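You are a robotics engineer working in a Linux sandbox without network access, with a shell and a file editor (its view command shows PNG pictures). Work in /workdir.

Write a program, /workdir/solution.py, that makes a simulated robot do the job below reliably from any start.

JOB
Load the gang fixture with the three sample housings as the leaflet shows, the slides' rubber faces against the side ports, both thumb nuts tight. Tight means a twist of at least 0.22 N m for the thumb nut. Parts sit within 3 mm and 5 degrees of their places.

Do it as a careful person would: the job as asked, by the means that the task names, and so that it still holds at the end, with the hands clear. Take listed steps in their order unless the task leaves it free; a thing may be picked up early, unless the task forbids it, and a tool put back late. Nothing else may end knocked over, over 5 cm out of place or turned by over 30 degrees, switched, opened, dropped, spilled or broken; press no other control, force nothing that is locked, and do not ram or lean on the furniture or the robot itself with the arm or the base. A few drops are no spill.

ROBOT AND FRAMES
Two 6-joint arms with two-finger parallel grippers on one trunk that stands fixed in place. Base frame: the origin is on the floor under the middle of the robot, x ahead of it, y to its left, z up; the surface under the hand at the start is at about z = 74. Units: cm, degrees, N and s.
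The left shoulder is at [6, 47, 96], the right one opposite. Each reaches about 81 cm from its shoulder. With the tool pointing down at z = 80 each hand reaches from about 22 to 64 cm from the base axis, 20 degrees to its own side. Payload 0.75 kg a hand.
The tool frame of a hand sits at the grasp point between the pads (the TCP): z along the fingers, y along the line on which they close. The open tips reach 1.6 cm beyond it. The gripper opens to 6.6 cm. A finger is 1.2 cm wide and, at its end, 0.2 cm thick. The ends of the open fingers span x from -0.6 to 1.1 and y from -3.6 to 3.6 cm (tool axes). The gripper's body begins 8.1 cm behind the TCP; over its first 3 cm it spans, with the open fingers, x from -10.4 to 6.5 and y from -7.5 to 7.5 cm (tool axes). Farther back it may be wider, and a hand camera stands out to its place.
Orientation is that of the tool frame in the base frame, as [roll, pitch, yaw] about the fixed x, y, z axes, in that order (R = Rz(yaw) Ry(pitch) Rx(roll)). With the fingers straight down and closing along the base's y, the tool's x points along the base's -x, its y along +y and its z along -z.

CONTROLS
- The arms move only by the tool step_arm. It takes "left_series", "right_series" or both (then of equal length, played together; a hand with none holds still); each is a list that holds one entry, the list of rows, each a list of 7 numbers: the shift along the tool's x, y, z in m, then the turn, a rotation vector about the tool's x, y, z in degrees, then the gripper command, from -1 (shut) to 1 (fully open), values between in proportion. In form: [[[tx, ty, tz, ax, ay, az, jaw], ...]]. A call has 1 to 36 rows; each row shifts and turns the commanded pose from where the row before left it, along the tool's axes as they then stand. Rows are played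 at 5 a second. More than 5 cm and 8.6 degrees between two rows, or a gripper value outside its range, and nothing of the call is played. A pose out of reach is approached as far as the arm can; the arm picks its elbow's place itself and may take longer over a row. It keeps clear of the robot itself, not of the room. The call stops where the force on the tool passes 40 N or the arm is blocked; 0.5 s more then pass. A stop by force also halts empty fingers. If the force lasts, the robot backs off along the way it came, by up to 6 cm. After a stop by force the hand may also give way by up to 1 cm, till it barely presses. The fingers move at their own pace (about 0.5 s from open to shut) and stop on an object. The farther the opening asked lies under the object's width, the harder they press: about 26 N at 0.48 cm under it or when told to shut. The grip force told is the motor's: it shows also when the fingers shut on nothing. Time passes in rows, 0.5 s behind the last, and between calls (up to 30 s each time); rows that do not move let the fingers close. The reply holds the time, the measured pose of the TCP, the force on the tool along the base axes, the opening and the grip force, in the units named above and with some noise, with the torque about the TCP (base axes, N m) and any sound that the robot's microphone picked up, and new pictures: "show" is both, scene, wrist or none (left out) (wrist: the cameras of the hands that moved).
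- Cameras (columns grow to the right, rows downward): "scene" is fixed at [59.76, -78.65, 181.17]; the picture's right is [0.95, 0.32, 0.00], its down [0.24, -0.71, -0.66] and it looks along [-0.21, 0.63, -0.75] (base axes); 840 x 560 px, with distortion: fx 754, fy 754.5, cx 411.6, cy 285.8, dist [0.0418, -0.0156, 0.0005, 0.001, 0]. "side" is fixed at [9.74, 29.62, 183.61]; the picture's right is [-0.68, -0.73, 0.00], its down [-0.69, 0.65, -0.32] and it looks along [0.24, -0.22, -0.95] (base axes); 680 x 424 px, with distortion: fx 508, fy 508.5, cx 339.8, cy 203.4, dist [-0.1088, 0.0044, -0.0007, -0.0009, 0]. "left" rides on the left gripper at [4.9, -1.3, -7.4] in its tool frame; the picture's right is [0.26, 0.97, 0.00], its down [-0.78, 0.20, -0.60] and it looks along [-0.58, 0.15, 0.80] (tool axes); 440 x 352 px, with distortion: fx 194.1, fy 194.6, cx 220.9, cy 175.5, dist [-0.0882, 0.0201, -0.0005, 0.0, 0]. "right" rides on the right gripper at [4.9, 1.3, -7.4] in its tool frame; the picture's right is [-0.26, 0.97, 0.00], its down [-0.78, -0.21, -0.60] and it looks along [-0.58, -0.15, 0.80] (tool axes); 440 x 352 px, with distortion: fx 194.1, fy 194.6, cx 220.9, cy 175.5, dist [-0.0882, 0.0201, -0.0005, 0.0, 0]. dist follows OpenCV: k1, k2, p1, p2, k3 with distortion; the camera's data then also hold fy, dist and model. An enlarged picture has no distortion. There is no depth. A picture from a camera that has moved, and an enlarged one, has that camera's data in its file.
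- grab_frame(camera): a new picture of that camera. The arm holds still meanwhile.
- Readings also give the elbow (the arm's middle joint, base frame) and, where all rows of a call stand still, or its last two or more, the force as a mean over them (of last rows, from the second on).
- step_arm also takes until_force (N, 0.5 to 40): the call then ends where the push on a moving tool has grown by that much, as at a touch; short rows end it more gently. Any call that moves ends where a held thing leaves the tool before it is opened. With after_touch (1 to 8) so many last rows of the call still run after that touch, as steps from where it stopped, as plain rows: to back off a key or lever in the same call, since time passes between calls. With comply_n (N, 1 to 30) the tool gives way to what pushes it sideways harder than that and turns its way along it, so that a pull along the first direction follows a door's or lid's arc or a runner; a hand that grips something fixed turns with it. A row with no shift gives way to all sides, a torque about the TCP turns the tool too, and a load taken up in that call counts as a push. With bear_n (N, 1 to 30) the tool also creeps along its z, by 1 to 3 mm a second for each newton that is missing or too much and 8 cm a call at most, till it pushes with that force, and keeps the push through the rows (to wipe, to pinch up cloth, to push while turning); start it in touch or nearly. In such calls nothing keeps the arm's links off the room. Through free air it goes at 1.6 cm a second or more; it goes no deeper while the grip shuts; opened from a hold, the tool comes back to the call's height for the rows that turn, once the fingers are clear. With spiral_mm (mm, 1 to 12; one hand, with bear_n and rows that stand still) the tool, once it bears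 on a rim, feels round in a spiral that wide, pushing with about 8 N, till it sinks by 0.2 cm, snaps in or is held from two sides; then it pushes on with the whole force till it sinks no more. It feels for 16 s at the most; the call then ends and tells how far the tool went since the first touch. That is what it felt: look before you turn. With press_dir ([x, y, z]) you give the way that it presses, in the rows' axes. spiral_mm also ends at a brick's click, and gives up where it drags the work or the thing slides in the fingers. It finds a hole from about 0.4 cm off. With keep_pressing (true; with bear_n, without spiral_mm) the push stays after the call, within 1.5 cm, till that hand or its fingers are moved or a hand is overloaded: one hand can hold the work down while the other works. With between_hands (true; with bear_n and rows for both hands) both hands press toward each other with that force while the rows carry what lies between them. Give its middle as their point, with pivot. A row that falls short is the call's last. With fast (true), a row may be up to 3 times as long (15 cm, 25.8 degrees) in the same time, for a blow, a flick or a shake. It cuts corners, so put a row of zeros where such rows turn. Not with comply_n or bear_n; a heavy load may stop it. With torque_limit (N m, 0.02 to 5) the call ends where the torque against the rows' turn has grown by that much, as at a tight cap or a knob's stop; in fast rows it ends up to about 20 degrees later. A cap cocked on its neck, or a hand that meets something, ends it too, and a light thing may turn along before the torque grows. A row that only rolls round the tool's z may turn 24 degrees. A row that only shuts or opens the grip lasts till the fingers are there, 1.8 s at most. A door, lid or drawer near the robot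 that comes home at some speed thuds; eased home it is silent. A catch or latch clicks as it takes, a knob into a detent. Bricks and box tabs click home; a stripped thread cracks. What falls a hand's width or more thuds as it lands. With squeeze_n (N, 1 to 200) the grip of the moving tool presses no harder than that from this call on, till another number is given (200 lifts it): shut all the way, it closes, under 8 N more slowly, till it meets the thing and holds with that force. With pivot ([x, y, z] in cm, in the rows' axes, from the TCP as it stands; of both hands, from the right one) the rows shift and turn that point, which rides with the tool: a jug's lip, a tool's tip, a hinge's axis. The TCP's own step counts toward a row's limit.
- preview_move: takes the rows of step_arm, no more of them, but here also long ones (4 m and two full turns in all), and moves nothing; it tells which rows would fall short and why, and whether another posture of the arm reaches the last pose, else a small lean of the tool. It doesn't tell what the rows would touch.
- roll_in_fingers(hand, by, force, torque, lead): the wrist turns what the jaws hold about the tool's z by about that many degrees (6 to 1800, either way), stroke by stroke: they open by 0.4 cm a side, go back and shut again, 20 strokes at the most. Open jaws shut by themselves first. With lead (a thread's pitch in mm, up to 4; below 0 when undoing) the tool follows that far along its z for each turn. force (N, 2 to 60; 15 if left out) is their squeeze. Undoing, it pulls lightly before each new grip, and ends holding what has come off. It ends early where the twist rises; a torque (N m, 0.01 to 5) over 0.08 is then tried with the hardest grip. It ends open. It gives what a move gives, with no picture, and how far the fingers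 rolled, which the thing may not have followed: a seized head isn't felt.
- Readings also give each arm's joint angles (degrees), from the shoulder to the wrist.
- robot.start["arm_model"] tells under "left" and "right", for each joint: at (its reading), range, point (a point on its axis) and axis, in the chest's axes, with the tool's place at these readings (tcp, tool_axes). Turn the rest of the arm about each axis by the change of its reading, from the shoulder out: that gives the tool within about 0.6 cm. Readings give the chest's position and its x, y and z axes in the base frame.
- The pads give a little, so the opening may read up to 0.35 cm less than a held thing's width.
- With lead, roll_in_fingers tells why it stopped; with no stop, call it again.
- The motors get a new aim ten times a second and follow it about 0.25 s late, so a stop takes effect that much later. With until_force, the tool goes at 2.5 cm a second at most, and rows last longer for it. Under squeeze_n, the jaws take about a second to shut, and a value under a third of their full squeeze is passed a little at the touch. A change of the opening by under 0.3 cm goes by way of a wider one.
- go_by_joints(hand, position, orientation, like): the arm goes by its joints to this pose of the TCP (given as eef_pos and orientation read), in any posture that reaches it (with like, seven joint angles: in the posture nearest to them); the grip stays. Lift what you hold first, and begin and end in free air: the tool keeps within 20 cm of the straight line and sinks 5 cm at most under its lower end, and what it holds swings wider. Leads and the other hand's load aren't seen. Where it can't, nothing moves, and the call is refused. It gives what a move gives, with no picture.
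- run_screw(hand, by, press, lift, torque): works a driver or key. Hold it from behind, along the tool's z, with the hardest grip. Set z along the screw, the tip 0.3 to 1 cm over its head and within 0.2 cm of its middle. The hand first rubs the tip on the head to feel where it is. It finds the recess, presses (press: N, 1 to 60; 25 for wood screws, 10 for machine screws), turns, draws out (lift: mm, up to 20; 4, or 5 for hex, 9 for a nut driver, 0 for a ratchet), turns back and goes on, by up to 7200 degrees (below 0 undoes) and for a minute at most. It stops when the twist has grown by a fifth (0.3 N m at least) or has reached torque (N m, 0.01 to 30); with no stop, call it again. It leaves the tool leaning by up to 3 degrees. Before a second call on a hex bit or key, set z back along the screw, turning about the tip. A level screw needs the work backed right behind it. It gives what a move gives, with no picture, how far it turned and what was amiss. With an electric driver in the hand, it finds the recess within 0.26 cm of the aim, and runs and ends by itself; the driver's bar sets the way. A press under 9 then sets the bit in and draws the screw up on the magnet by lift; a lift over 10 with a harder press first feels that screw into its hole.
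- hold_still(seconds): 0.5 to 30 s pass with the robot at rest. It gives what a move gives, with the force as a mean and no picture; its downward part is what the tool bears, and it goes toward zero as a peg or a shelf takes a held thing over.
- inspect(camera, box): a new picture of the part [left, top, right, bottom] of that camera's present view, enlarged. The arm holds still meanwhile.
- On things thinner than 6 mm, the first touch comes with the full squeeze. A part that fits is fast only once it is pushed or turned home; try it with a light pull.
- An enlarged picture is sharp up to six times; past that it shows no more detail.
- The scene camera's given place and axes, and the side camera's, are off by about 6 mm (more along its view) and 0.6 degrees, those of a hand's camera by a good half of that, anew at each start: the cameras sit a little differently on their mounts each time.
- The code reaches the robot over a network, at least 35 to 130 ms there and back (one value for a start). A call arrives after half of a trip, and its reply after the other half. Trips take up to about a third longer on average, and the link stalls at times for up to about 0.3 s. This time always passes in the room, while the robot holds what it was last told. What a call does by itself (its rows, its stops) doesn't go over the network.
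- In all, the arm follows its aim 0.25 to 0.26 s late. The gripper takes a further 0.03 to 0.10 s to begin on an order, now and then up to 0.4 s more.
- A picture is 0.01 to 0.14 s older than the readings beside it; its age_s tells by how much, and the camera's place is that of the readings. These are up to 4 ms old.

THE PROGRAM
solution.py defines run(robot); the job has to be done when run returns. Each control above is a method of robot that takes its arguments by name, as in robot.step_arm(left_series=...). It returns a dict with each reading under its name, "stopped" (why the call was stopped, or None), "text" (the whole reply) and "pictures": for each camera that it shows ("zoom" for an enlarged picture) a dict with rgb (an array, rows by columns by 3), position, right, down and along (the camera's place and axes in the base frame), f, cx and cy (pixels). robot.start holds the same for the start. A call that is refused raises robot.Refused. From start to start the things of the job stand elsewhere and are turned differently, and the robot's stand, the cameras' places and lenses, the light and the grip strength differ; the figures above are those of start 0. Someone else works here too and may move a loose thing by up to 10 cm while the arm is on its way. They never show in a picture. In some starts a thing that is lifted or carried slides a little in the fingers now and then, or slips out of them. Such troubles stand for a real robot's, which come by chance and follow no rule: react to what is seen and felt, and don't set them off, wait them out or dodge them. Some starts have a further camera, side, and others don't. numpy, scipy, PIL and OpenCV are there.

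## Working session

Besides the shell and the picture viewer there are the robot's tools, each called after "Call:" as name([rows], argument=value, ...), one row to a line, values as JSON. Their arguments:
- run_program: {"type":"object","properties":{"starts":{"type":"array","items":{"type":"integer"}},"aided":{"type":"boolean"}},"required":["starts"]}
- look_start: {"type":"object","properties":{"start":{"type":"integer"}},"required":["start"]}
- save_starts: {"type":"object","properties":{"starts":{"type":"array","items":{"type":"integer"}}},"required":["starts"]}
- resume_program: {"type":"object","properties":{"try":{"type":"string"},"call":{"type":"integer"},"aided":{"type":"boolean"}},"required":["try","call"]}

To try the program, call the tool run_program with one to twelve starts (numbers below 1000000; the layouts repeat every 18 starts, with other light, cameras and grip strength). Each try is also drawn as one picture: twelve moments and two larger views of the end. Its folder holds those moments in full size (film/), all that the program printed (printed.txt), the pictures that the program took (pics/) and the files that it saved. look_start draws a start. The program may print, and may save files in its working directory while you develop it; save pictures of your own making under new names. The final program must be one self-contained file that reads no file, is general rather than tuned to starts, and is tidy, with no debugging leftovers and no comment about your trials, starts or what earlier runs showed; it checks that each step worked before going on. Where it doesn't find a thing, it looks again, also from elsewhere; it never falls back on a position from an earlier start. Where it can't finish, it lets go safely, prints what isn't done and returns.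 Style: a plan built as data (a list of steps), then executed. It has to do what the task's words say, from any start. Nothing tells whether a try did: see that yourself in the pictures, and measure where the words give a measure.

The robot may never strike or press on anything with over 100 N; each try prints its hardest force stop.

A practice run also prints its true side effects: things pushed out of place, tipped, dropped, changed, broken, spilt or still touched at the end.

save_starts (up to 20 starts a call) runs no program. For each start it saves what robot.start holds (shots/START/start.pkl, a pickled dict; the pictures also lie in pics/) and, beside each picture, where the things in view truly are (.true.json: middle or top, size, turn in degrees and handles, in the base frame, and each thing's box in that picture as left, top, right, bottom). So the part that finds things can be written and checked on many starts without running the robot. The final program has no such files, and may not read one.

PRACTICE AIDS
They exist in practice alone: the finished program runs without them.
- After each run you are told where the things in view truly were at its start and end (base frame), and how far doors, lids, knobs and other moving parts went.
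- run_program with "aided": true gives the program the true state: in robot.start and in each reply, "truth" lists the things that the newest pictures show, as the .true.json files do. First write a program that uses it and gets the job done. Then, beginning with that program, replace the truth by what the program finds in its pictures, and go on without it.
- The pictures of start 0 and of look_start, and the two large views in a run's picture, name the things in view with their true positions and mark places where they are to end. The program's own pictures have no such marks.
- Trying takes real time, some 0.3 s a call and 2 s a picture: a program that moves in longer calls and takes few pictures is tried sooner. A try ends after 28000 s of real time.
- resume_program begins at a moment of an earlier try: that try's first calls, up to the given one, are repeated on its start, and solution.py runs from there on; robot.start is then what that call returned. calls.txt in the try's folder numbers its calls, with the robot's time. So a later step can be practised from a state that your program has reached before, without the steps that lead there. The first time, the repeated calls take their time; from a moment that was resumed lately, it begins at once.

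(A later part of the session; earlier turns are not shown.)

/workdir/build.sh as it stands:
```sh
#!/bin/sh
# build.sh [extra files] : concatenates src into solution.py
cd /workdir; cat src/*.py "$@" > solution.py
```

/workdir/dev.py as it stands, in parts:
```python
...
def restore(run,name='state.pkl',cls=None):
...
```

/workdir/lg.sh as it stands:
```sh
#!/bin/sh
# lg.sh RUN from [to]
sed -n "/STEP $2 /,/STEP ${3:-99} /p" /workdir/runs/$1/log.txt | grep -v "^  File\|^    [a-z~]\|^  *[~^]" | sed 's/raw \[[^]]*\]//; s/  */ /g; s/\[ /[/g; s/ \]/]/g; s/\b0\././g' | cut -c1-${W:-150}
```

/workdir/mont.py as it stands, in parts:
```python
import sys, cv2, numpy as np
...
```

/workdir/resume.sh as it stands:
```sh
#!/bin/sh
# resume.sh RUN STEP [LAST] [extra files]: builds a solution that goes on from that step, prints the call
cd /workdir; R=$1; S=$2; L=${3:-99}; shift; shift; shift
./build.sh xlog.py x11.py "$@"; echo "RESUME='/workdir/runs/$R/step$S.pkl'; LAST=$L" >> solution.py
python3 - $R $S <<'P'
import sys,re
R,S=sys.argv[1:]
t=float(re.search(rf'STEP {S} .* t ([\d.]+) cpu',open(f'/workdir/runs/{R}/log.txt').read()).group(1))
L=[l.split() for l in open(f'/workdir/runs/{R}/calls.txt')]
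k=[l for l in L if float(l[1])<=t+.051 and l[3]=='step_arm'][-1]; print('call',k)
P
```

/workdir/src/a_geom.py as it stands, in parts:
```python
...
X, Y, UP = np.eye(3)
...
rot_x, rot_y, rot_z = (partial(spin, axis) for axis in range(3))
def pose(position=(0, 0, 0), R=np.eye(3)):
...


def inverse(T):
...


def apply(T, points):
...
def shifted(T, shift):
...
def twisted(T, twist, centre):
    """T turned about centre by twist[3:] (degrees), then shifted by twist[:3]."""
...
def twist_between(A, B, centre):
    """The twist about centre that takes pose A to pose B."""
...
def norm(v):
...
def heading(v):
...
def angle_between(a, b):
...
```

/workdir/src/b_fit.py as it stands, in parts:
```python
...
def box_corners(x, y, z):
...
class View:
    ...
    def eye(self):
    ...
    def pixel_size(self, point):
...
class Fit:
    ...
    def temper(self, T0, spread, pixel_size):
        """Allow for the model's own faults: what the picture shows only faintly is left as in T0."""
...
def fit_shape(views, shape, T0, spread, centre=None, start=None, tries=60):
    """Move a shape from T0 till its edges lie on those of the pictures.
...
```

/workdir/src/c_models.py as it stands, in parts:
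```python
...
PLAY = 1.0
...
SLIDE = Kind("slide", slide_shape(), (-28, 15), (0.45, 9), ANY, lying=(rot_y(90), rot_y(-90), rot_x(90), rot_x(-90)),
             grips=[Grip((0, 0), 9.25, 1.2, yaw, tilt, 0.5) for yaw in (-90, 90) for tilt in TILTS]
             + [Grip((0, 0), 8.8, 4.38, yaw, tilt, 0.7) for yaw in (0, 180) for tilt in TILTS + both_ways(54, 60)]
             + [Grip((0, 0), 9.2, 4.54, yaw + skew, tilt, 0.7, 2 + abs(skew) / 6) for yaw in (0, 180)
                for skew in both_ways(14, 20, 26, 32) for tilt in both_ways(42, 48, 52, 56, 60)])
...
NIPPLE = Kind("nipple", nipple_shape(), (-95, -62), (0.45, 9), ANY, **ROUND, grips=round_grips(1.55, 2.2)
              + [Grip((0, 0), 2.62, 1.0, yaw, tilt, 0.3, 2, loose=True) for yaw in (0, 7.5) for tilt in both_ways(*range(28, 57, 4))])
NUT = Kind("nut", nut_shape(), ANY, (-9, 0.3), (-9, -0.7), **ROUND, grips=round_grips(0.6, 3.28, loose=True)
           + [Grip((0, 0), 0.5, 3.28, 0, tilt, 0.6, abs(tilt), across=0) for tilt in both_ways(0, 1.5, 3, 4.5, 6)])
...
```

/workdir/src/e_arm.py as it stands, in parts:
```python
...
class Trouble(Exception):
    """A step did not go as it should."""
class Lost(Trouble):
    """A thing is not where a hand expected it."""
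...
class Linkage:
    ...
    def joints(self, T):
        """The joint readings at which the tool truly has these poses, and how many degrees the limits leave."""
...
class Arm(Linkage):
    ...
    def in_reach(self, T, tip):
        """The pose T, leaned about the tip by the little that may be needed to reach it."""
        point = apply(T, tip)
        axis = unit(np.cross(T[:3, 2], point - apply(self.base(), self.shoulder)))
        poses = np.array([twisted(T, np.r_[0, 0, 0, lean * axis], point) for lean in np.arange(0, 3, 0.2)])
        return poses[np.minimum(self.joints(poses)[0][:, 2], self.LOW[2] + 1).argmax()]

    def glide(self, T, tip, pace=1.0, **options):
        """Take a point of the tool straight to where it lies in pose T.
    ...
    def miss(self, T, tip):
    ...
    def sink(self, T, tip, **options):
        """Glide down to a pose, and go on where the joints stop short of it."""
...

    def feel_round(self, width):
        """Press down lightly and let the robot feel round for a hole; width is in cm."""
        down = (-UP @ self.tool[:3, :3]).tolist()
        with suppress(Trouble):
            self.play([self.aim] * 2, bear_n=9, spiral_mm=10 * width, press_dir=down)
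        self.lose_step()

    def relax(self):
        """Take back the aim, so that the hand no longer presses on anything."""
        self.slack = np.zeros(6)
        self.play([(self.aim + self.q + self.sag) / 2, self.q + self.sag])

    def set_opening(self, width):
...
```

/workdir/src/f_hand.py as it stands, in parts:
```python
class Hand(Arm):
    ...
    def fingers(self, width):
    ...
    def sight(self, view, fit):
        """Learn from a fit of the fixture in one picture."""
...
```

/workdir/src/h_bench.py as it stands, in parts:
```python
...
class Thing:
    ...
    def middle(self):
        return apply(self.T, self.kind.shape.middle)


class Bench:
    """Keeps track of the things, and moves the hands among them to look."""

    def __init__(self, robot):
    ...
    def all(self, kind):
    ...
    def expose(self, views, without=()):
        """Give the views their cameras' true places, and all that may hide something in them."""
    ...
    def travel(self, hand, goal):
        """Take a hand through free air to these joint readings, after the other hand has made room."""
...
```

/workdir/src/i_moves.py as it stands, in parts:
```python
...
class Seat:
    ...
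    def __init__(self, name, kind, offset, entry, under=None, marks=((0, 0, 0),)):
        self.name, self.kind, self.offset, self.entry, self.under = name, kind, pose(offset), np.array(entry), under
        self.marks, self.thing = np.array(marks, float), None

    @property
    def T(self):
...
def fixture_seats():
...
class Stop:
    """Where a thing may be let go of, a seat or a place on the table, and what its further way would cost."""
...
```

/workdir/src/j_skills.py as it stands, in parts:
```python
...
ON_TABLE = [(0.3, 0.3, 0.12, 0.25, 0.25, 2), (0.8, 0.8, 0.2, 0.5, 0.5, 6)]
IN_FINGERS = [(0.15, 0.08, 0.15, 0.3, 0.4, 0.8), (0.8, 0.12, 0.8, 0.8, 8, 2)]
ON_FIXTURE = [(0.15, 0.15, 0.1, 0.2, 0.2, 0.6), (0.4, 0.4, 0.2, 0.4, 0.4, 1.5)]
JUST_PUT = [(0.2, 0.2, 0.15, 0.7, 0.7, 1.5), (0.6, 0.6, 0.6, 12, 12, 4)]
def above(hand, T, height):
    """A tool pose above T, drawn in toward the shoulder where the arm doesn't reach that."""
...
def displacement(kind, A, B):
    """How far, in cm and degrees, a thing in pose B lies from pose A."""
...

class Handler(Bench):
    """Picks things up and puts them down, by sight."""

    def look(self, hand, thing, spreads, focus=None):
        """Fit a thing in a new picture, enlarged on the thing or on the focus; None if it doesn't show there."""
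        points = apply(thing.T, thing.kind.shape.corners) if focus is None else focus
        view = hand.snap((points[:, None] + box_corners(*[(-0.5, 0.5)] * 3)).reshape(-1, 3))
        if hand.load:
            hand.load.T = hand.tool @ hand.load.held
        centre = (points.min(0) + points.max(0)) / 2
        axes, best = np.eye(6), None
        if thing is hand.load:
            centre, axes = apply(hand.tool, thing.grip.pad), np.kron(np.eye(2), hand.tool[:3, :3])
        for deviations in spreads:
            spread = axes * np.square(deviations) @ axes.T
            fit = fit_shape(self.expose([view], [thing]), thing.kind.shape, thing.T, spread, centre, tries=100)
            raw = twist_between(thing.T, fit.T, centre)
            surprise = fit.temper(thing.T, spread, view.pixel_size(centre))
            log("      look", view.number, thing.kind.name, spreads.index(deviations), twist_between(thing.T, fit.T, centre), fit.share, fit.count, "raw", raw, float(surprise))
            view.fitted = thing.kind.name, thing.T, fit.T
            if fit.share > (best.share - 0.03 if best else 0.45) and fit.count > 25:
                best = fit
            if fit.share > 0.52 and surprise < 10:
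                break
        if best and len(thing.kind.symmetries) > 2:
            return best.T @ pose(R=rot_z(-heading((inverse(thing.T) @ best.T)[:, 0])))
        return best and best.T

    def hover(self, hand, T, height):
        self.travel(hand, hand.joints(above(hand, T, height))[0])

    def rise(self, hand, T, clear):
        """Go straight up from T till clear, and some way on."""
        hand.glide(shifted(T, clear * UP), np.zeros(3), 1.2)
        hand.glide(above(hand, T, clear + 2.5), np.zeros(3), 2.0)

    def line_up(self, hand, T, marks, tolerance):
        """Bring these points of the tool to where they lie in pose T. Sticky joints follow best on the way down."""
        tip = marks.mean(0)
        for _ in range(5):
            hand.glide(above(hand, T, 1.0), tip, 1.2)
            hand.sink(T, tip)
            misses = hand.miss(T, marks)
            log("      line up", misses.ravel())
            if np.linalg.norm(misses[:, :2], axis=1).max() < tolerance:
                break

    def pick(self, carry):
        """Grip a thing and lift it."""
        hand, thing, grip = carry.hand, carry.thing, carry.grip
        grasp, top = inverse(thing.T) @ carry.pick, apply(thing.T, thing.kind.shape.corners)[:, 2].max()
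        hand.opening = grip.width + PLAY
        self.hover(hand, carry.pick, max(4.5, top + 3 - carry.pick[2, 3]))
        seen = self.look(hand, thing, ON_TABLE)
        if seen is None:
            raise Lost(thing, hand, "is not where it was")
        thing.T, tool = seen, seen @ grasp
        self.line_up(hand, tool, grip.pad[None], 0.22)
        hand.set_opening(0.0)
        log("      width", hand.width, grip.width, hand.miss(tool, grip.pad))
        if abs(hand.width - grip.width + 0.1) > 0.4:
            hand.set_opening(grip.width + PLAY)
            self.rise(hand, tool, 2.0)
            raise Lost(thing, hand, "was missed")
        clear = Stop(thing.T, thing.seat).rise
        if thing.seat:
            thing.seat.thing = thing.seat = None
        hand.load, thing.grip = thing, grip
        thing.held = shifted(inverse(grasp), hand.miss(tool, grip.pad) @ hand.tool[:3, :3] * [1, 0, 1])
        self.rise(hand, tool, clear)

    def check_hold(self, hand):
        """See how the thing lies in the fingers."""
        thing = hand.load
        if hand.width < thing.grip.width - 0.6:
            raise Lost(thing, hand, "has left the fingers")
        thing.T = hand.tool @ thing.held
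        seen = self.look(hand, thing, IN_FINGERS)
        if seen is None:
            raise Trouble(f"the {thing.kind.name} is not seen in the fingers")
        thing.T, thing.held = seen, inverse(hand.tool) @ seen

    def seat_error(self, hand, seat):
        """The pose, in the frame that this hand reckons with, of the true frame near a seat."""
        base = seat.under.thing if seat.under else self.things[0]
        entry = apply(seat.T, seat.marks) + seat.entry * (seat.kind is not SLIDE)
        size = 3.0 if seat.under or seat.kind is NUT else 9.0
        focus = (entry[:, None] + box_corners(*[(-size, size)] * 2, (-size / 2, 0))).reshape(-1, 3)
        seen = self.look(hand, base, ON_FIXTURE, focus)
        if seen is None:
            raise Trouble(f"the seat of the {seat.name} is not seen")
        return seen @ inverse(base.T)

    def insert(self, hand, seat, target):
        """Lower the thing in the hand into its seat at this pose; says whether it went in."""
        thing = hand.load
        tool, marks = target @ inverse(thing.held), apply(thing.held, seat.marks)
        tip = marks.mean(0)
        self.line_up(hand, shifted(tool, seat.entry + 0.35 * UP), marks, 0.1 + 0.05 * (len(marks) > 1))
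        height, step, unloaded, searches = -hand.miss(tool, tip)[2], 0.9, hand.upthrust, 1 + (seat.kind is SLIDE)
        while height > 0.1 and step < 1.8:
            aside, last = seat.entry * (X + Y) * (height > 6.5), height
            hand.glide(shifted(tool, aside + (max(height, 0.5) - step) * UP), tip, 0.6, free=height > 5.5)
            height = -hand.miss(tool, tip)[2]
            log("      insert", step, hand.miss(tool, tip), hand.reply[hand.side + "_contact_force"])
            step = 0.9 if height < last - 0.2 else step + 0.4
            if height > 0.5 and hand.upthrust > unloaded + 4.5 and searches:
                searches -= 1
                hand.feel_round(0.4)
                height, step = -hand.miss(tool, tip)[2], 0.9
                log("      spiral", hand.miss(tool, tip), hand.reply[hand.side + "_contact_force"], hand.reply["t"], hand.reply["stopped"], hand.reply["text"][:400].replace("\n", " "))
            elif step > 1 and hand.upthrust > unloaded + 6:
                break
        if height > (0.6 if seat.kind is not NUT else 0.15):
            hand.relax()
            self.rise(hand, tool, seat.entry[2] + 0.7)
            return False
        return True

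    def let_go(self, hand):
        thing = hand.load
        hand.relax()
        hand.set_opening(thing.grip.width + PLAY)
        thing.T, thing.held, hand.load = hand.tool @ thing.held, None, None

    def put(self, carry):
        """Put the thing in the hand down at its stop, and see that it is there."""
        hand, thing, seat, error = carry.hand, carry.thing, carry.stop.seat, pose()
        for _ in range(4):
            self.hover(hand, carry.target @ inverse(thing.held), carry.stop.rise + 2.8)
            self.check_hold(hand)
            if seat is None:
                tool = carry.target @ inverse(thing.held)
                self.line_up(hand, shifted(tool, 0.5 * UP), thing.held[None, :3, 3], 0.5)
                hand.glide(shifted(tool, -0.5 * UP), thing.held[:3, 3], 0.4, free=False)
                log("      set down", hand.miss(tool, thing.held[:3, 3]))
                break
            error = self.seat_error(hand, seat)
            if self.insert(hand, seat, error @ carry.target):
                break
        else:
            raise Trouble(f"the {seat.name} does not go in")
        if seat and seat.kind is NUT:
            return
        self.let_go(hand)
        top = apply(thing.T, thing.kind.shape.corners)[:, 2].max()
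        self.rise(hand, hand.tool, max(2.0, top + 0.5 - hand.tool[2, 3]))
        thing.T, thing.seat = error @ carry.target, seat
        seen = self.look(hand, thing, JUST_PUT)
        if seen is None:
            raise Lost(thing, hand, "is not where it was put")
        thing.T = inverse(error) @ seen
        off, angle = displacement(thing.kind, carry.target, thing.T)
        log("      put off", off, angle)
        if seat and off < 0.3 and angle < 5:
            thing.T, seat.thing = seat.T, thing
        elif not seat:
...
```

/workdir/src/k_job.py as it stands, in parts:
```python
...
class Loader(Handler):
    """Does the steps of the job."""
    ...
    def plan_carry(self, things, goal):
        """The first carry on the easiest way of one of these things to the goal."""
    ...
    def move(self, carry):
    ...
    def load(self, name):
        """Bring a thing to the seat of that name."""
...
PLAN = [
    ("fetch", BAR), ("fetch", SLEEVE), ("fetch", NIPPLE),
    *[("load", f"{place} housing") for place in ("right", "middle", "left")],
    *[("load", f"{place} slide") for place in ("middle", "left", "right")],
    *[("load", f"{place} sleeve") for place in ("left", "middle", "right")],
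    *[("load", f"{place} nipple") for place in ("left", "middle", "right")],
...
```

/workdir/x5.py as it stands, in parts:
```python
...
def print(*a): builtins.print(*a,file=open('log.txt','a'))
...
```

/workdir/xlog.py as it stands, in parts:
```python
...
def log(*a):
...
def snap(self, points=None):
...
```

```bash
cd /workdir && W=420 ./lg.sh 024_start0 9 | grep -v "look\|width"
```

```text
STEP 9 load left sleeve t 253.8 cpu 1.67
 carry left sleeve [-19.23 -13.76 .] to left sleeve [-.97 9. 9.29] tilt 0 w 2.8 cost .42 t 253.8
 line up [-. -.06 -.03]
 OFFSET [-.2 -.09 .]
 line up [.2 -.08 -.1]
 line up [.06 -.07 .01]
 insert .9 [-.08 -.07 -.72] [-.4, 1.5, 6.5]
 insert .9 [-.3 -. -.37] [-3.6, 3.2, 23.1]
 put off .18 .03
 TRUTH sleeve centre [-.87 9.03 10.27] believed [-.97 9. 10.21] foot 9.3 yaw -15.0 tilt 0
STEP 10 load middle sleeve t 306.6 cpu 3.69
 carry left sleeve [-18.3 -21.36 .] to middle sleeve [-.97 . 9.29] tilt 20 w 2.8 cost 1.46 t 306.6
 line up [-.03 .07 -.02]
 OFFSET [.21 .08 .]
 line up [-.11 -.11 .06]
 line up [-.05 .07 -.13]
 insert .9 [-.19 .17 -.86] [.9, -.4, 7.1]
 insert .9 [.15 .06 -.42] [-11.0, 9.5, 21.5]
 put off .4 12.3
 TRUTH sleeve centre [-1.07 .13 10.57] believed [-1.13 .15 10.54] foot 9.3 yaw -24.0 tilt 12
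 carry left sleeve [-.94 .18 9.64] to middle sleeve [-.97 . 9.29] tilt 12 w 2.8 cost .4 t 353.1
 line up [.2 -.15 .31]
 line up [-.07 .06 -.16]
 OFFSET [.12 .19 .]
 line up [-.08 -.08 -.06]
 line up [-.06 -.04 -.1]
 insert .9 [-.1 .05 -.97] [-5.5, 7.9, 4.1]
 insert .9 [-.18 .07 -.88] [3.5, -2.4, 11.7]
 put off .38 .1
 TRUTH sleeve centre [-1.07 .13 10.27] believed [-.99 .37 10.3] foot 9.3 yaw -28.0 tilt 0
 carry left sleeve [-.99 .37 9.37] to middle sleeve [-.97 . 9.29] tilt 0 w 2.8 cost .23 t 391.6
 line up [.07 .06 .]
 OFFSET [.21 .08 .]
 line up [.15 -.14 -.04]
 line up [.07 -.04 .09]
 insert .9 [-.15 .1 -.99] [2.1, -2.0, 10.5]
 insert .9 [.03 -.13 -.12] [-11.0, 11.3, 7.2]
 insert 1.3 [.01 . -.15] [-11.6, 10.1, 12.2]
 put off .3 .09
 TRUTH sleeve centre [-.87 .03 10.27] believed [-.87 .27 10.31] foot 9.3 yaw -28.0 tilt 0
 carry left sleeve [-.87 .26 9.39] to middle sleeve [-.97 . 9.29] tilt 0 w 2.8 cost .24 t 432.2
 line up [.02 .06 -.01]
 OFFSET [-.13 .18 .]
 line up [-.08 -.13 .08]
 line up [.1 .16 -.14]
 line up [-.04 -.1 -.12]
 line up [.1 -.2 .05]
 line up [-. -.02 .05]
 insert .9 [-.1 .02 -1.08] [-2.9, 3.7, 8.2]
 insert .9 [-.18 .14 -.88] [-4.9, 6.5, 19.7]
 OFFSET [-.22 .04 .]
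 line up [.03 -.06 -.09]
 insert .9 [-.11 .07 -.64] [.4, .1, 3.1]
 insert .9 [-.21 .07 -.01] [6.9, -3.9, 8.3]
 put off .16 .04
 TRUTH sleeve centre [-.87 .03 10.27] believed [-.97 . 10.21] foot 9.3 yaw -29.0 tilt 0
STEP 11 load right sleeve t 495.2 cpu 10.07
 carry right sleeve [5.05 -26.16 .] to right sleeve [-.97 -9. 9.29] tilt 20 w 2.8 cost 1.82 t 259.7
 line up [.14 -.25 -.08]
 line up [.1 .03 .01]
 OFFSET [.19 -.1 .]
 line up [.04 -.05 -.02]
 insert .9 [-.12 -.07 -.74] [4.4, 6.9, 6.2]
 put off .08 .06
 TRUTH sleeve centre [-.97 -8.87 10.27] believed [-.97 -9. 10.21] foot 9.3 yaw -169.0 tilt 0
STEP 12 load left nipple t 533.2 cpu 11.45
 carry right nipple [-11.62 -32.79 .] to None [-17.5 -17.5 .] tilt 0 w 2.2 cost 6.82 t 533.2
 line up [.05 .01 -.12]
 line up [.13 .08 -.06]
 set down [.11 .04 .03]
 put off .17 .06
 TRUTH nipple centre [-17.47 -17.27 1.77] believed [-17.66 -17.44 1.85] foot .0 yaw 90.0 tilt 0
 carry left nipple [-17.66 -17.44 .] to left nipple [-.97 9. 9.93] tilt 10 w 2.2 cost .67 t 498.6
 line up [.05 -.05 -.06]
 OFFSET [-.21 .06 .]
 line up [-.08 -.11 .01]
 line up [.07 -.04 .11]
 insert .9 [-.03 . -.6] [.5, -.1, 2.7]
 insert .9 [-.11 .04 -.07] [1.1, .8, 7.3]
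 put off .19 .13
 TRUTH nipple centre [-1.07 9.03 11.77] believed [-.97 9. 11.78] foot 10.0 yaw -15.0 tilt 0
STEP 13 load middle nipple t 599.4 cpu 20.58
 carry right nipple [17.61 -23.42 .] to middle nipple [-.97 . 9.93] tilt 35 w 2.2 cost 4.57 t 569.8
 line up [.1 .09 -.04]
 OFFSET [-.17 -.14 .]
 TRUTH nipple centre [-1.87 -1.57 14.27] believed [-2.31 -1.94 16.52] foot 12.4 yaw -140.0 tilt 1
Traceback (most recent call last):
<run_path>.Trouble: the right arm does not reach that far
```

```bash
cd /workdir && grep spiral runs/024_start0/log.txt | cut -c1-110; grep spiral runs/024_start0/log.txt | head -2 | cut -c100-600; ls runs/024_start0; tail -5 runs/024_start0/calls.txt;  ./lg.sh 024_start0 13; python3 - <<'E'
from dev import *
b=restore('024_start0'); h=b.hands[1]; print(h.q); T=h.tool; print(T)
for v in b.views[-3:]: print(v.q)
for d in np.arange(0,3,.5):
    print(d,h.joints(shifted(T,np.r_[1.3*.7,1.9*.7,-d-1])))
E
```

```text
      spiral [-0.29 -0.01 -0.37] [-11.9, 7.6, 13.1] 299.5 None t: 299.5 left_eef_pos: [46.29, 19.6, 86.21] lef
      spiral [ 0.36 -0.26 -0.46] [2.5, 0.1, 9.9] 346.8 None t: 346.8 left_eef_pos: [45.86, 11.18, 86.44] left_
      spiral [ 0.12 -0.2   0.  ] [5.7, -4.5, 2.7] 386.9 stopped in row 2 (left hand): it sank and bears again,
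      spiral [ 0.27 -0.39 -0.11] [5.6, -5.6, 3.0] 424.7 stopped in row 2 (left hand): it sank and bears again,
      spiral [-0.18  0.13 -1.04] [-0.8, 3.3, 10.3] 476.2 None t: 476.2 left_eef_pos: [46.4, 11.39, 86.75] left
      spiral [ 0.09 -0.07 -0.07] [-0.8, -2.4, 0.9] 528.4 stopped in row 2 (right hand): it sank and bears agai
 86.21] left_orientation: [-179.9, -0.5, 116.8] left_contact_force: [-11.9, 7.6, 13.1] left_mean force: [0.15, 0.2, 10.12] left_ft_torque: [-0.06, 0.23, 0.0] left_width: 2.64 left_grip_force: 25.8 left_joint angles: [34.3, 33.0, 0.0, 80.1, -0.2, 67.5, -28.9] left_elbow: [23.55, 35.05, 117.41] right_eef_pos: [41.72, -56.72, 105.46] right_orientation: [-179.9, 0.8
6.44] left_orientation: [178.3, 21.3, 104.4] left_contact_force: [2.5, 0.1, 9.9] left_mean force: [-1.36, 0.46, 9.93] left_ft_torque: [-0.03, 0.05, 0.05] left_width: 2.66 left_grip_force: 26.0 left_joint angles: [37.7, 31.1, 0.0, 85.8, 16.0, 46.1, -47.0] left_elbow: [22.44, 34.24, 118.46] right_eef_pos: [41.68, -56.78, 105.55] right_orientation: [-179.8, 0.9,
calls.txt
film
film.png
log.txt
pics
printed.txt
solution.py
state.pkl
step10.pkl
step11.pkl
step12.pkl
step13.pkl
step9.pkl
415 622.2 s step_arm
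416 622.2 s inspect
417 622.4 s inspect
418 623.8 s step_arm
419 623.9 s grab_frame
STEP 13 load middle nipple t 599.4 cpu 20.58
 carry right nipple [17.61 -23.42 .] to middle nipple [-.97 . 9.93] tilt 35 w 2.2 cost 4.57 t 569.8
 look 33 nipple 0 [.09 -.04 . .02 .01 -.] .85 235 .12
 line up [.1 .09 -.04]
 width 2.06 2.2 [.07 .07 -.04]
 look 34 nipple 0 [.05 .01 .05 -.04 .01 -.01] .76 154 .55
 look 35 sleeve 0 [.05 -.09 .06 .03 -.01 .] .88 169 .86
 OFFSET [-.17 -.14 .]
 TRUTH nipple centre [-1.87 -1.57 14.27] believed [-2.31 -1.94 16.52] foot 12.4 yaw -140.0 tilt 1
Traceback (most recent call last):
<run_path>.Trouble: the right arm does not reach that far

[ 48.63  60.46  28.62  24.81  64.76 -45.4 ]
[[-0.   -1.    0.01 -2.01]
 [-0.82  0.01  0.58 -2.32]
 [-0.58 -0.01 -0.82 15.83]
 [ 0.    0.    0.    1.  ]]
[30.84 55.44 55.24 -0.29 35.14  2.15]
[ 48.7   59.87  25.54  24.28  68.65 -43.78]
[ 48.7   59.85  25.54  24.29  68.62 -43.78]
0.0 (array([ 48.81,  69.97,  11.79,  23.55,  71.39, -42.03]), np.float64(-10.20896879546111))
0.5 (array([ 48.81,  70.43,  11.79,  23.61,  70.96, -42.22]), np.float64(-10.20896879546111))
1.0 (array([ 48.81,  70.89,  11.79,  23.68,  70.54, -42.42]), np.float64(-10.20896879546111))
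1.5 (array([ 48.81,  71.36,  11.79,  23.74,  70.11, -42.61]), np.float64(-10.20896879546111))
2.0 (array([ 48.81,  71.82,  11.79,  23.81,  69.69, -42.81]), np.float64(-10.20896879546111))
2.5 (array([ 48.81,  72.29,  11.79,  23.88,  69.26, -43.01]), np.float64(-10.20896879546111))
```

```bash
cd /workdir && python3 - <<'E'
import pickle
s=pickle.load(open('shots/0/start.pkl','rb'))
print([(j['range']) for j in s['arm_model']['left']['joints']] if 'joints' in s['arm_model']['left'] else s['arm_model']['left'])
p='src/e_arm.py'; s=open(p).read()
s=s.replace('''        poses = np.array([twisted(T, np.r_[0, 0, 0, lean * axis], point) for lean in np.arange(0, 3, 0.2)])
        return poses[np.minimum(self.joints(poses)[0][:, 2], self.LOW[2] + 1).argmax()]''','''        leans = np.arange(0, 4, 0.2)
        poses = np.array([twisted(T, np.r_[0, 0, 0, lean * axis], point) for lean in leans])
        return poses[(np.minimum(self.joints(poses)[1], 0.5) - 0.5 * leans).argmax()]''')
a=s.index("    def feel_round("); b=s.index("    def relax(")
s=s[:a]+s[b:]
open(p,'w').write(s)
p='src/j_skills.py'; s=open(p).read()
a=s.index("class Handler(Bench):"); 
s=s[:a]+'''class Handler(Bench):
    """Picks things up and puts them down, by sight."""

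    def close_up(self, hand, points):
        """A new picture, enlarged on these points."""
        view = hand.snap((points[:, None] + box_corners(*[(-0.5, 0.5)] * 3)).reshape(-1, 3))
        view.focus = (points.min(0) + points.max(0)) / 2
        if hand.load:
            hand.load.T = hand.tool @ hand.load.held
        return view

    def locate(self, thing, view, spreads):
        """The pose in which a picture shows a thing, near to where it is thought to be; else None."""
        centre, axes, best = view.focus, np.eye(6), None
        if thing.held is not None:
            centre, axes = apply(view.hand.tool, thing.grip.pad), np.kron(np.eye(2), view.hand.tool[:3, :3])
        for deviations in spreads:
            spread = axes * np.square(deviations) @ axes.T
            fit = fit_shape(self.expose([view], [thing]), thing.kind.shape, thing.T, spread, centre, tries=100)
            surprise = fit.temper(thing.T, spread, view.pixel_size(centre))
            log("      look", view.number, thing.kind.name, spreads.index(deviations), twist_between(thing.T, fit.T, centre), fit.share, fit.count, float(surprise))
            view.fitted = thing.kind.name, thing.T, fit.T
            if fit.share > (best.share - 0.03 if best else 0.45) and fit.count > 25:
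                best = fit
            if fit.share > 0.52 and surprise < 10:
                break
        if best and len(thing.kind.symmetries) > 2:
            return best.T @ pose(R=rot_z(-heading((inverse(thing.T) @ best.T)[:, 0])))
        return best and best.T

    def hover(self, hand, T, height):
        self.travel(hand, hand.joints(above(hand, T, height))[0])

    def rise(self, hand, T, clear):
        """Go straight up from T till clear, and some way on."""
        hand.glide(shifted(T, clear * UP), np.zeros(3), 1.2)
        hand.glide(above(hand, T, clear + 2.5), np.zeros(3), 2.0)

    def line_up(self, hand, T, marks, tolerance):
        """Bring these points of the tool to where they lie in pose T. Sticky joints follow best on the way down."""
        tip = marks.mean(0)
        for _ in range(5):
            hand.glide(above(hand, T, 1.0), tip, 1.2)
            hand.sink(T, tip)
            misses = hand.miss(T, marks)
            log("      line up", misses.ravel())
            if np.linalg.norm(misses[:, :2], axis=1).max() < tolerance:
                break

    def pick(self, carry):
        """Grip a thing and lift it."""
        hand, thing, grip = carry.hand, carry.thing, carry.grip
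        grasp = inverse(thing.T) @ carry.pick
        hand.opening = grip.width + PLAY
        self.hover(hand, carry.pick, max(4.5, thing.corners[:, 2].max() + 3 - carry.pick[2, 3]))
        seen = self.locate(thing, self.close_up(hand, thing.corners), ON_TABLE)
        if seen is None:
            raise Lost(thing, hand, "is not where it was")
        thing.T, tool = seen, seen @ grasp
        self.line_up(hand, tool, grip.pad[None], 0.22)
        hand.set_opening(0.0)
        log("      width", hand.width, grip.width, hand.miss(tool, grip.pad))
        if abs(hand.width - grip.width + 0.1) > 0.4:
            hand.set_opening(grip.width + PLAY)
            self.rise(hand, tool, 2.0)
            raise Lost(thing, hand, "was missed")
        clear = Stop(thing.T, thing.seat).rise
        if thing.seat:
            thing.seat.thing = thing.seat = None
        hand.load, thing.grip = thing, grip
        thing.held = shifted(inverse(grasp), hand.miss(tool, grip.pad) @ hand.tool[:3, :3] * [1, 0, 1])
        self.rise(hand, tool, clear)

    def check_hold(self, hand):
        """See how the thing lies in the fingers."""
        thing = hand.load
        if hand.width < thing.grip.width - 0.6:
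            raise Lost(thing, hand, "has left the fingers")
        thing.T = hand.tool @ thing.held
        seen = self.locate(thing, self.close_up(hand, thing.corners), IN_FINGERS)
        if seen is None:
            raise Trouble(f"the {thing.kind.name} is not seen in the fingers")
        thing.T, thing.held = seen, inverse(hand.tool) @ seen

    def look_at_seat(self, hand, seat):
        """A picture of a seat, and how the hand's reckoning displaces things there."""
        base = seat.under.thing if seat.under else self.things[0]
        size = 3.0 if seat.under or seat.kind is NUT else 9.0
        view = self.close_up(hand, (apply(seat.T, seat.marks)[:, None] + box_corners(*[(-size, size)] * 2, (0, size))).reshape(-1, 3))
        seen = self.locate(base, view, ON_FIXTURE)
        if seen is None:
            raise Trouble(f"the seat of the {seat.name} is not seen")
        return view, seen @ inverse(base.T)

    def insert(self, hand, seat, target):
        """Lower the thing in the hand, a little at a time, into its seat at this pose; says whether it went in."""
        thing = hand.load
        tool, marks = target @ inverse(thing.held), apply(thing.held, seat.marks)
        tip = marks.mean(0)
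        self.line_up(hand, shifted(tool, seat.entry + 0.35 * UP), marks, 0.1 + 0.05 * (len(marks) > 1))
        height, step, unloaded = -hand.miss(tool, tip)[2], 0.9, hand.upthrust
        while height > 0.1 and step < 1.8:
            aside, last = seat.entry * (X + Y) * (height > 6.5), height
            hand.glide(shifted(tool, aside + (max(height, 0.5) - step) * UP), tip, 0.6, free=height > 5.5)
            height = -hand.miss(tool, tip)[2]
            log("      insert", step, hand.miss(tool, tip), hand.reply[hand.side + "_contact_force"])
            step = 0.9 if height < last - 0.2 else step + 0.4
            if hand.upthrust > unloaded + 4.5 and (step > 1 or height < seat.entered):
                break
        if height > seat.entered:
            hand.relax()
            self.rise(hand, tool, seat.entry[2] + 0.7)
        return height <= seat.entered

    def let_go(self, hand):
        thing = hand.load
        hand.relax()
        hand.set_opening(thing.grip.width + PLAY)
        thing.T, thing.held, hand.load = hand.tool @ thing.held, None, None
        self.rise(hand, hand.tool, max(2.0, thing.corners[:, 2].max() + 0.5 - hand.tool[2, 3]))

    def set_down(self, hand, target):
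        """Put the thing in the hand on the table, and see where it has come to rest."""
        thing = hand.load
        tool, foot = target @ inverse(thing.held), thing.held[:3, 3]
        self.line_up(hand, shifted(tool, 0.5 * UP), foot[None], 0.5)
        for depth in (0.15, 0.45, 0.8):
            hand.glide(shifted(tool, -depth * UP), foot, 0.4, free=False)
            log("      set down", hand.miss(tool, foot))
            if hand.miss(tool, foot)[2] > -0.15:
                break
        self.let_go(hand)
        thing.T = target
        seen = self.locate(thing, self.close_up(hand, thing.corners), ON_TABLE)
        if seen is None:
            raise Lost(thing, hand, "is not where it was put")
        thing.T = seen

    def check_seated(self, hand, thing, seat, target):
        """See whether a thing that was let go of sits in its seat."""
        thing.T, thing.seat = target, seat
        view, error = self.look_at_seat(hand, seat)
        thing.T = error @ target
        seen = self.locate(thing, view, JUST_PUT)
        if seen is None:
            raise Lost(thing, hand, "is not where it was put")
        thing.T = inverse(error) @ seen
        off, angle = displacement(thing.kind, target, thing.T)
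        log("      put off", off, angle)
        if off < 0.33 and angle < 5:
            thing.T, seat.thing = seat.T, thing

    def put(self, carry):
        """Put the thing in the hand down at its stop."""
        hand, thing, seat = carry.hand, carry.thing, carry.stop.seat
        for attempt in range(7):
            self.hover(hand, carry.target @ inverse(thing.held), carry.stop.rise + 2.8)
            self.check_hold(hand)
            if seat is None:
                return self.set_down(hand, carry.target)
            aside = (attempt > 1) * (-1) ** attempt * ([0.3 * Y, 0.1 * X, 0.5 * Y] if seat.kind is SLIDE else [0.12 * X, 0.12 * Y, 0 * X])[attempt // 2 - 1]
            if self.insert(hand, seat, shifted(self.look_at_seat(hand, seat)[1] @ carry.target, aside)):
                if seat.kind is not NUT:
                    self.let_go(hand)
                    self.check_seated(hand, thing, seat, carry.target)
                return
        raise Trouble(f"the {seat.name} does not go in")
'''
open(p,'w').write(s)
p='src/h_bench.py'; s=open(p).read()
s=s.replace('''        return apply(self.T, self.kind.shape.middle)
''','''        return apply(self.T, self.kind.shape.middle)

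    @property
    def corners(self):
        return apply(self.T, self.kind.shape.corners)
''')
open(p,'w').write(s)
p='src/i_moves.py'; s=open(p).read()
s=s.replace('''        self.marks, self.thing = np.array(marks, float), None
''','''        self.marks, self.entered, self.thing = np.array(marks, float), min(0.77, entry[2] - 0.05), None
''')
open(p,'w').write(s)
E
cat > x12.py <<'E'
def stress(self,name,n):
    seat=self.seats[name]
    for i in range(n):
        t=[t for t in self.all(seat.kind) if t.seat is seat][0]; seat.thing=None
        self.move(self.plan_carry([t],seat))
Loader.stress=stress
PLAN.insert(11,('stress','middle sleeve',5)); PLAN.insert(12,('load','middle sleeve'))
E
./resume.sh 023_start0 9 99 x12.py
```

```text
{'at': [60.33, 15.41, 0.0, 68.08, 0.02, 97.82, 60.06], 'range': [[-175.0, 175.0], [-104.0, 70.0], [0.0, 0.0], [2.0, 178.0], [-175.0, 175.0], [-105.0, 126.0], [-175.0, 175.0]], 'point': [[6.0, 47.0, -4.8], [6.0, 47.0, 0.0], [6.0, 47.0, 0.0], [12.79, 35.09, 27.34], [22.62, 17.82, 29.61], [27.54, 9.19, 30.74], [27.42, 9.39, 20.27]], 'axis': [[0.0, 0.0, -1.0], [0.8689, 0.495, 0.0], [0.0, 0.0, 0.0], [0.8689, 0.495, 0.0], [-0.4918, 0.8633, -0.1134], [0.8689, 0.4949, -0.0003], [0.0116, -0.0196, 0.9997]], 'slides': [False, False, False, False, False, False, False], 'tcp': [27.32, 9.58, 10.77], 'tool_axes': [[-0.9999, 0.0039, 0.0109], [0.0042, 0.9998, 0.0196], [-0.0108, 0.0196, -0.9997]]}
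call ['183', '255.5', 's', 'step_arm']
```

Call:
resume_program(try="023_start0", call=183, aided=true)

```text
start 0: the program ran to its end; ended at 545 s after 231 calls; force stops 0; side effects: fx nipple is still touched; picture: runs/025_start0/film.png
truly, at the start (base frame, cm): sample housing middle [49.6, 31.9, 79.2], turned 170.0 degrees; blanking slide middle [35.0, -14.3, 79.9], turned -89.0 degrees; sealing sleeve middle [27.8, -2.7, 74.9], turned -15.0 degrees; test nipple middle [34.6, -29.0, 75.8], turned -110.0 degrees; sample housing middle [48.3, 44.1, 79.2], turned -173.0 degrees; blanking slide middle [39.8, -14.2, 79.9], turned -89.0 degrees; sealing sleeve middle [28.8, -10.3, 74.9], turned -6.0 degrees; test nipple middle [64.6, -12.3, 75.8], turned 161.0 degrees; sample housing middle [45.9, 54.2, 79.2], turned 1.0 degrees; blanking slide middle [44.6, -14.2, 79.9], turned -89.0 degrees; sealing sleeve middle [52.1, -15.1, 74.9], turned 171.0 degrees; test nipple middle [35.5, -21.6, 75.8], turned 15.0 degrees; clamp bar middle [33.5, 10.1, 74.6], turned -92.0 degrees; thumb nut middle [33.9, 34.8, 74.9], turned -1.0 degrees; thumb nut middle [33.9, 45.8, 74.9], turned 168.0 degrees; slide holder middle [39.9, -14.2, 75.5], turned -89.0 degrees
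truly, at the end (base frame, cm): sample housing middle [45.6, 19.9, 81.4], turned -180.0 degrees; blanking slide middle [53.6, 11.0, 81.5], turned -90.0 degrees; sealing sleeve middle [46.1, 19.9, 84.3], turned -14.0 degrees; test nipple middle [34.6, -29.0, 75.8], turned -110.0 degrees; sample housing middle [45.5, 2.1, 81.4], turned -180.0 degrees; blanking slide middle [53.6, 20.0, 81.5], turned -90.0 degrees; sealing sleeve middle [46.0, 11.1, 84.3], turned -99.0 degrees; test nipple middle [45.1, 9.5, 88.2], turned -139.0 degrees; sample housing middle [45.5, 11.1, 81.4], turned 180.0 degrees; blanking slide middle [53.6, 2.0, 81.5], turned -90.0 degrees; sealing sleeve middle [46.0, 2.1, 84.3], turned -174.0 degrees; test nipple middle [46.2, 19.8, 85.8], turned -14.0 degrees; clamp bar middle [27.9, 17.4, 74.6], turned 90.0 degrees; thumb nut middle [33.9, 34.8, 74.9], turned -1.0 degrees; thumb nut middle [33.9, 45.8, 74.9], turned 168.0 degrees; slide holder middle [39.9, -14.2, 75.5], turned -89.0 degrees
truly, parts that move: brown mailer left inner wall turns from 90 (shut) to 0 (open) degrees: 0 at the start, 0 to 0 on the way, 0 at the end
~~~~~~~~^^^^^^^^
  File "solution.py", line 965, in sink
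    self.glide(T, tip, 0.7, **options)
    ~~~~~~~~~~^^^^^^^^^^^^^^^^^^^^^^^^
  File "solution.py", line 950, in glide
    raise Trouble(f"the {self.side} arm does not reach that far")
<run_path>.Trouble: the right arm does not reach that far
```

```bash
cd /workdir && ./lg.sh 025_start0 9 | grep -v "look\|width\|line up"; python3 - <<'E'
from dev import *
S=load('runs/025_start0/step15.pkl')
b=restore('025_start0'); h=b.hands[1]
seats=fixture_seats()
for n,T,s in S['things']:
    if n=='nipple': print(T[:3,3],s)
T=seats['middle nipple'].T
for g in NIPPLE.grips:
    tools=T@NIPPLE.symmetries@g.T; q,sp=h.joints(tools); k=sp.argmax()
    if sp[k]>-8 and not g.loose: print(round(angle_between(tools[k,:3,2],-UP)),q[k],sp[k],h.joints(shifted(tools[k],1.9*UP)))
E
```

```text
STEP 9 load left sleeve t 253.8 cpu 1.01
 carry left sleeve [-19.23 -13.76 .] to left sleeve [-.97 9. 9.29] tilt 0 w 2.8 cost .42 t 253.8
 insert .9 [.09 -.05 -.54] [-4.0, 3.5, 5.3]
 insert .9 [. -.01 -.52] [-2.6, .9, 12.9]
 put off .06 .03
 TRUTH sleeve centre [-.87 9.03 10.27] believed [-.97 9. 10.21] foot 9.3 yaw -14.0 tilt 0
STEP 10 load middle sleeve t 288.0 cpu 2.76
 carry left sleeve [-18.3 -21.36 .] to middle sleeve [-.97 . 9.29] tilt 20 w 2.8 cost 1.46 t 288.0
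 insert .9 [-.09 .09 -.67] [.2, -.1, 5.2]
 insert .9 [-.07 .13 -.24] [-.4, 1.1, 7.8]
 put off .02 .03
 TRUTH sleeve centre [-.87 .03 10.27] believed [-.97 . 10.21] foot 9.3 yaw -21.0 tilt 0
STEP 11 stress middle sleeve 5 t 315.9 cpu 4.16
 carry left sleeve [-.97 . 9.29] to middle sleeve [-.97 . 9.29] tilt 0 w 2.8 cost .24 t 315.9
 insert .9 [.1 -.01 -.32] [2.8, -2.7, 2.1]
 insert .9 [.04 .09 .04] [-6.0, 6.2, 2.2]
 put off .03 .08
 TRUTH sleeve centre [-1.07 .03 10.27] believed [-.97 . 10.21] foot 9.3 yaw -37.0 tilt 0
 carry left sleeve [-.97 . 9.29] to middle sleeve [-.97 . 9.29] tilt 0 w 2.8 cost .24 t 338.6
 insert .9 [-.01 .02 -.35] [.6, -1.8, 2.9]
 insert .9 [-.05 .01 .03] [.6, -.1, 4.7]
 put off .07 .1
 TRUTH sleeve centre [-.97 .03 10.27] believed [-.97 . 10.21] foot 9.3 yaw -52.0 tilt 0
 carry left sleeve [-.97 . 9.29] to middle sleeve [-.97 . 9.29] tilt 0 w 2.8 cost .24 t 360.1
 insert .9 [.04 -.01 -.31] [1.1, -.6, 2.4]
 insert .9 [-.01 -.01 .33] [1.2, -.4, 3.3]
 put off .06 .06
 TRUTH sleeve centre [-1.07 .23 10.27] believed [-.97 . 10.21] foot 9.3 yaw -68.0 tilt 0
 carry left sleeve [-.97 . 9.29] to middle sleeve [-.97 . 9.29] tilt 0 w 2.8 cost .24 t 381.8
 insert .9 [.02 -.01 -.47] [.9, -1.3, 2.6]
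 insert .9 [-.03 .04 .03] [2.7, -1.5, 8.2]
 put off .09 .07
 TRUTH sleeve centre [-.97 .23 10.27] believed [-.97 . 10.21] foot 9.3 yaw -83.0 tilt 0
 carry left sleeve [-.97 . 9.29] to middle sleeve [-.97 . 9.29] tilt 0 w 2.8 cost .24 t 406.1
 insert .9 [.01 .04 -.32] [1.3, -.3, 2.6]
 insert .9 [-.04 .07 .03] [5.5, -3.7, 7.1]
 put off .07 .09
 TRUTH sleeve centre [-.97 .23 10.27] believed [-.97 . 10.21] foot 9.3 yaw -99.0 tilt 0
STEP 12 load middle sleeve t 427.5 cpu 9.78
STEP 13 load right sleeve t 427.5 cpu 9.78
 carry right sleeve [5.05 -26.16 .] to right sleeve [-.97 -9. 9.29] tilt 20 w 2.8 cost 1.82 t 259.4
 insert .9 [-.09 -.02 -.4] [2.0, 2.7, 1.6]
 insert .9 [-.11 -.05 -.02] [3.1, 3.3, 5.1]
 put off .03 .05
 TRUTH sleeve centre [-.97 -8.77 10.27] believed [-.97 -9. 10.21] foot 9.3 yaw -174.0 tilt 0
STEP 14 load left nipple t 457.0 cpu 11.16
 carry right nipple [-11.62 -32.79 .] to None [-17.5 -17.5 .] tilt 0 w 2.2 cost 6.82 t 457.0
 set down [.03 -.04 .01]
 TRUTH nipple centre [-17.47 -17.27 1.77] believed [-17.56 -17.38 1.82] foot .0 yaw 90.0 tilt 0
 carry left nipple [-17.56 -17.38 -.03] to left nipple [-.97 9. 9.93] tilt 10 w 2.2 cost .67 t 431.0
 insert .9 [-.07 .01 -.91] [.6, -1.4, 3.5]
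 insert .9 [-.09 -. -.05] [1.3, -1.3, 4.6]
 put off .11 .18
 TRUTH nipple centre [-.77 8.93 11.77] believed [-.97 9. 11.78] foot 10.0 yaw -14.0 tilt 0
STEP 15 load middle nipple t 521.7 cpu 18.66
 carry right nipple [17.61 -23.42 .] to middle nipple [-.97 . 9.93] tilt 35 w 2.2 cost 4.57 t 492.7
 TRUTH nipple centre [-1.87 -1.37 14.17] believed [-2.37 -2.25 16.17] foot 12.3 yaw -139.0 tilt 0
Traceback (most recent call last):
<run_path>.Trouble: the right arm does not reach that far

[ 17.61 -23.42   0.  ] None
[-0.97  9.    9.93] left nipple
[-12.49 -40.14   0.  ] None
108 [ 48.1   71.35  62.13 152.54  65.54  21.85] -4.351495299454527 (array([ 48.11,  68.25,  64.54, 152.39,  64.93,  22.2 ]), np.float64(-2.394424771614865))
90 [ 47.55  59.75  72.71 143.03  48.37  27.49] 6.970833791344063 (array([ 47.55,  57.06,  73.99, 142.27,  47.25,  28.64]), np.float64(7.734958340275938))
72 [ 48.03  52.25  73.02 119.29  28.66  49.6 ] 12.65986364711932 (array([ 48.04,  49.97,  73.4 , 116.21,  27.78,  53.1 ]), np.float64(11.782935575256904))
56 [  63.4    52.91   59.99  -61.45   31.36 -101.06] 14.085362534751525 (array([  63.41,   51.15,   59.58,  -58.47,   32.44, -104.58]), np.float64(15.851211353294772))
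49 [ 49.93  51.83  57.86  38.96  29.58 129.18] 13.581954144500411 (array([ 49.93,  50.26,  57.1 ,  36.59,  31.43, 131.94]), np.float64(15.42641927798655))
42 [  58.15   52.9    52.08  -15.92   34.73 -155.8 ] 14.101683645187734 (array([  58.16,   51.59,   50.88,  -15.  ,   37.14, -156.94]), np.float64(13.064104757593412))
35 [  57.71   58.4    38.16   -9.86   49.41 -161.94] 8.058217097154909 (array([  57.71,   57.69,   35.92,   -9.46,   52.33, -162.59]), np.float64(7.410636901696137))
35 [54.31 59.57 35.16  4.72 50.28 -6.49] 7.431192487990742 (array([54.32, 59.07, 32.49,  4.53, 53.43, -6.18]), np.float64(7.925051854547974))
42 [54.11 53.18 50.67  7.54 34.3  -9.39] 13.817254600103368 (array([54.11, 51.95, 49.35,  7.1 , 36.83, -8.85]), np.float64(15.053736973674233))
49 [ 49.84  52.68  55.21  38.07  31.53 -49.55] 14.320022423157837 (array([ 49.84,  51.19,  54.33,  35.87,  33.43, -46.93]), np.float64(15.80725824153646))
56 [ 62.95  52.73  59.26 -59.78  30.78  76.85] 14.26630228752785 (array([ 62.96,  51.02,  58.77, -56.74,  31.93,  73.27]), np.float64(15.934186561969561))
72 [  64.5    53.75   68.54 -106.13   33.56  122.36] 13.253422119034056 (array([  64.51,   51.55,   68.85, -103.4 ,   33.07,  119.08]), np.float64(15.451379866569269))
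90 [  47.26   59.05   72.69  141.54   48.27 -151.19] 7.946011062201379 (array([  47.26,   56.4 ,   73.88,  140.72,   47.14, -149.96]), np.float64(9.282700922935163))
108 [  47.73   70.27   63.12  151.49   65.87 -157.57] -3.2738355342994936 (array([  47.73,   67.22,   65.41,  151.33,   65.2 , -157.17]), np.float64(-1.3272242488454822))
```

```bash
cd /workdir && python3 - <<'E'
p='src/j_skills.py'; s=open(p).read()
s=s.replace("        grasp = inverse(thing.T) @ carry.pick\n        hand.opening = grip.width + PLAY\n","        thing.T, hand.opening = carry.pick @ inverse(grip.T), grip.width + PLAY\n")
s=s.replace("seen, seen @ grasp","seen, seen @ grip.T").replace("shifted(inverse(grasp),","shifted(inverse(grip.T),")
open(p,'w').write(s)
E
sed -i 's/^PLAN.insert.*//' x12.py; cat >> x12.py <<'E'
PLAN.insert(11,('park',)); PLAN.insert(12,('park',))
E
./resume.sh 025_start0 15 99 x12.py
```

```text
call ['399', '521.7', 's', 'step_arm']
```

Call:
resume_program(try="025_start0", call=399, aided=true)

```text
start 0: the program ran to its end; ended at 735 s after 121 calls; force stops 0; side effects: none; picture: runs/026_start0/film.png
truly, at the start (base frame, cm): sample housing middle [49.6, 31.9, 79.2], turned 170.0 degrees; blanking slide middle [35.0, -14.3, 79.9], turned -89.0 degrees; sealing sleeve middle [27.8, -2.7, 74.9], turned -15.0 degrees; test nipple middle [34.6, -29.0, 75.8], turned -110.0 degrees; sample housing middle [48.3, 44.1, 79.2], turned -173.0 degrees; blanking slide middle [39.8, -14.2, 79.9], turned -89.0 degrees; sealing sleeve middle [28.8, -10.3, 74.9], turned -6.0 degrees; test nipple middle [64.6, -12.3, 75.8], turned 161.0 degrees; sample housing middle [45.9, 54.2, 79.2], turned 1.0 degrees; blanking slide middle [44.6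, -14.2, 79.9], turned -89.0 degrees; sealing sleeve middle [52.1, -15.1, 74.9], turned 171.0 degrees; test nipple middle [35.5, -21.6, 75.8], turned 15.0 degrees; clamp bar middle [33.5, 10.1, 74.6], turned -92.0 degrees; thumb nut middle [33.9, 34.8, 74.9], turned -1.0 degrees; thumb nut middle [33.9, 45.8, 74.9], turned 168.0 degrees; slide holder middle [39.9, -14.2, 75.5], turned -89.0 degrees
truly, at the end (base frame, cm): sample housing middle [45.6, 19.9, 81.4], turned -180.0 degrees; blanking slide middle [53.6, 11.0, 81.5], turned -90.0 degrees; sealing sleeve middle [46.1, 19.9, 84.3], turned -15.0 degrees; test nipple middle [46.1, 2.0, 85.8], turned -171.0 degrees; sample housing middle [45.6, 2.0, 81.4], turned 179.0 degrees; blanking slide middle [53.6, 20.0, 81.5], turned -90.0 degrees; sealing sleeve middle [45.9, 11.0, 84.3], turned -94.0 degrees; sample housing middle [45.5, 11.0, 81.4], turned 180.0 degrees; blanking slide middle [53.6, 2.0, 81.5], turned -90.0 degrees; sealing sleeve middle [46.1, 2.0, 84.3], turned -178.0 degrees; test nipple middle [46.1, 19.9, 85.8], turned -15.0 degrees; clamp bar middle [46.0, 11.1, 87.2], turned 90.0 degrees; thumb nut middle [46.0, -4.5, 89.4], turned -163.0 degrees; thumb nut middle [40.0, 53.5, 74.9], turned 164.0 degrees; brown mailer left wall top middle [37.8, -57.3, 74.1], turned to 0.0 degrees (shut 90.0, open 0.0); brown mailer left inner wall middle [37.8, -53.8, 74.1], turned to 0.0 degrees (shut 90.0, open 0.0)
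truly, parts that move: brown mailer left inner wall turns from 90 (shut) to 0 (open) degrees: 0 at the start, 0 to 0 on the way, 0 at the end; brown mailer left wall top turns from 90 (shut) to 0 (open) degrees: 0 at the start, 0 to 0 on the way, 0 at the end
^^^^
  File "solution.py", line 1710, in move
    try: _move(self,carry)
         ~~~~~^^^^^^^^^^^^
  File "solution.py", line 1611, in move
    self.pick(carry)
    ~~~~~~~~~^^^^^^^
  File "solution.py", line 1477, in pick
    raise Lost(thing, hand, "was missed")
<run_path>.Lost: a nut was missed
```

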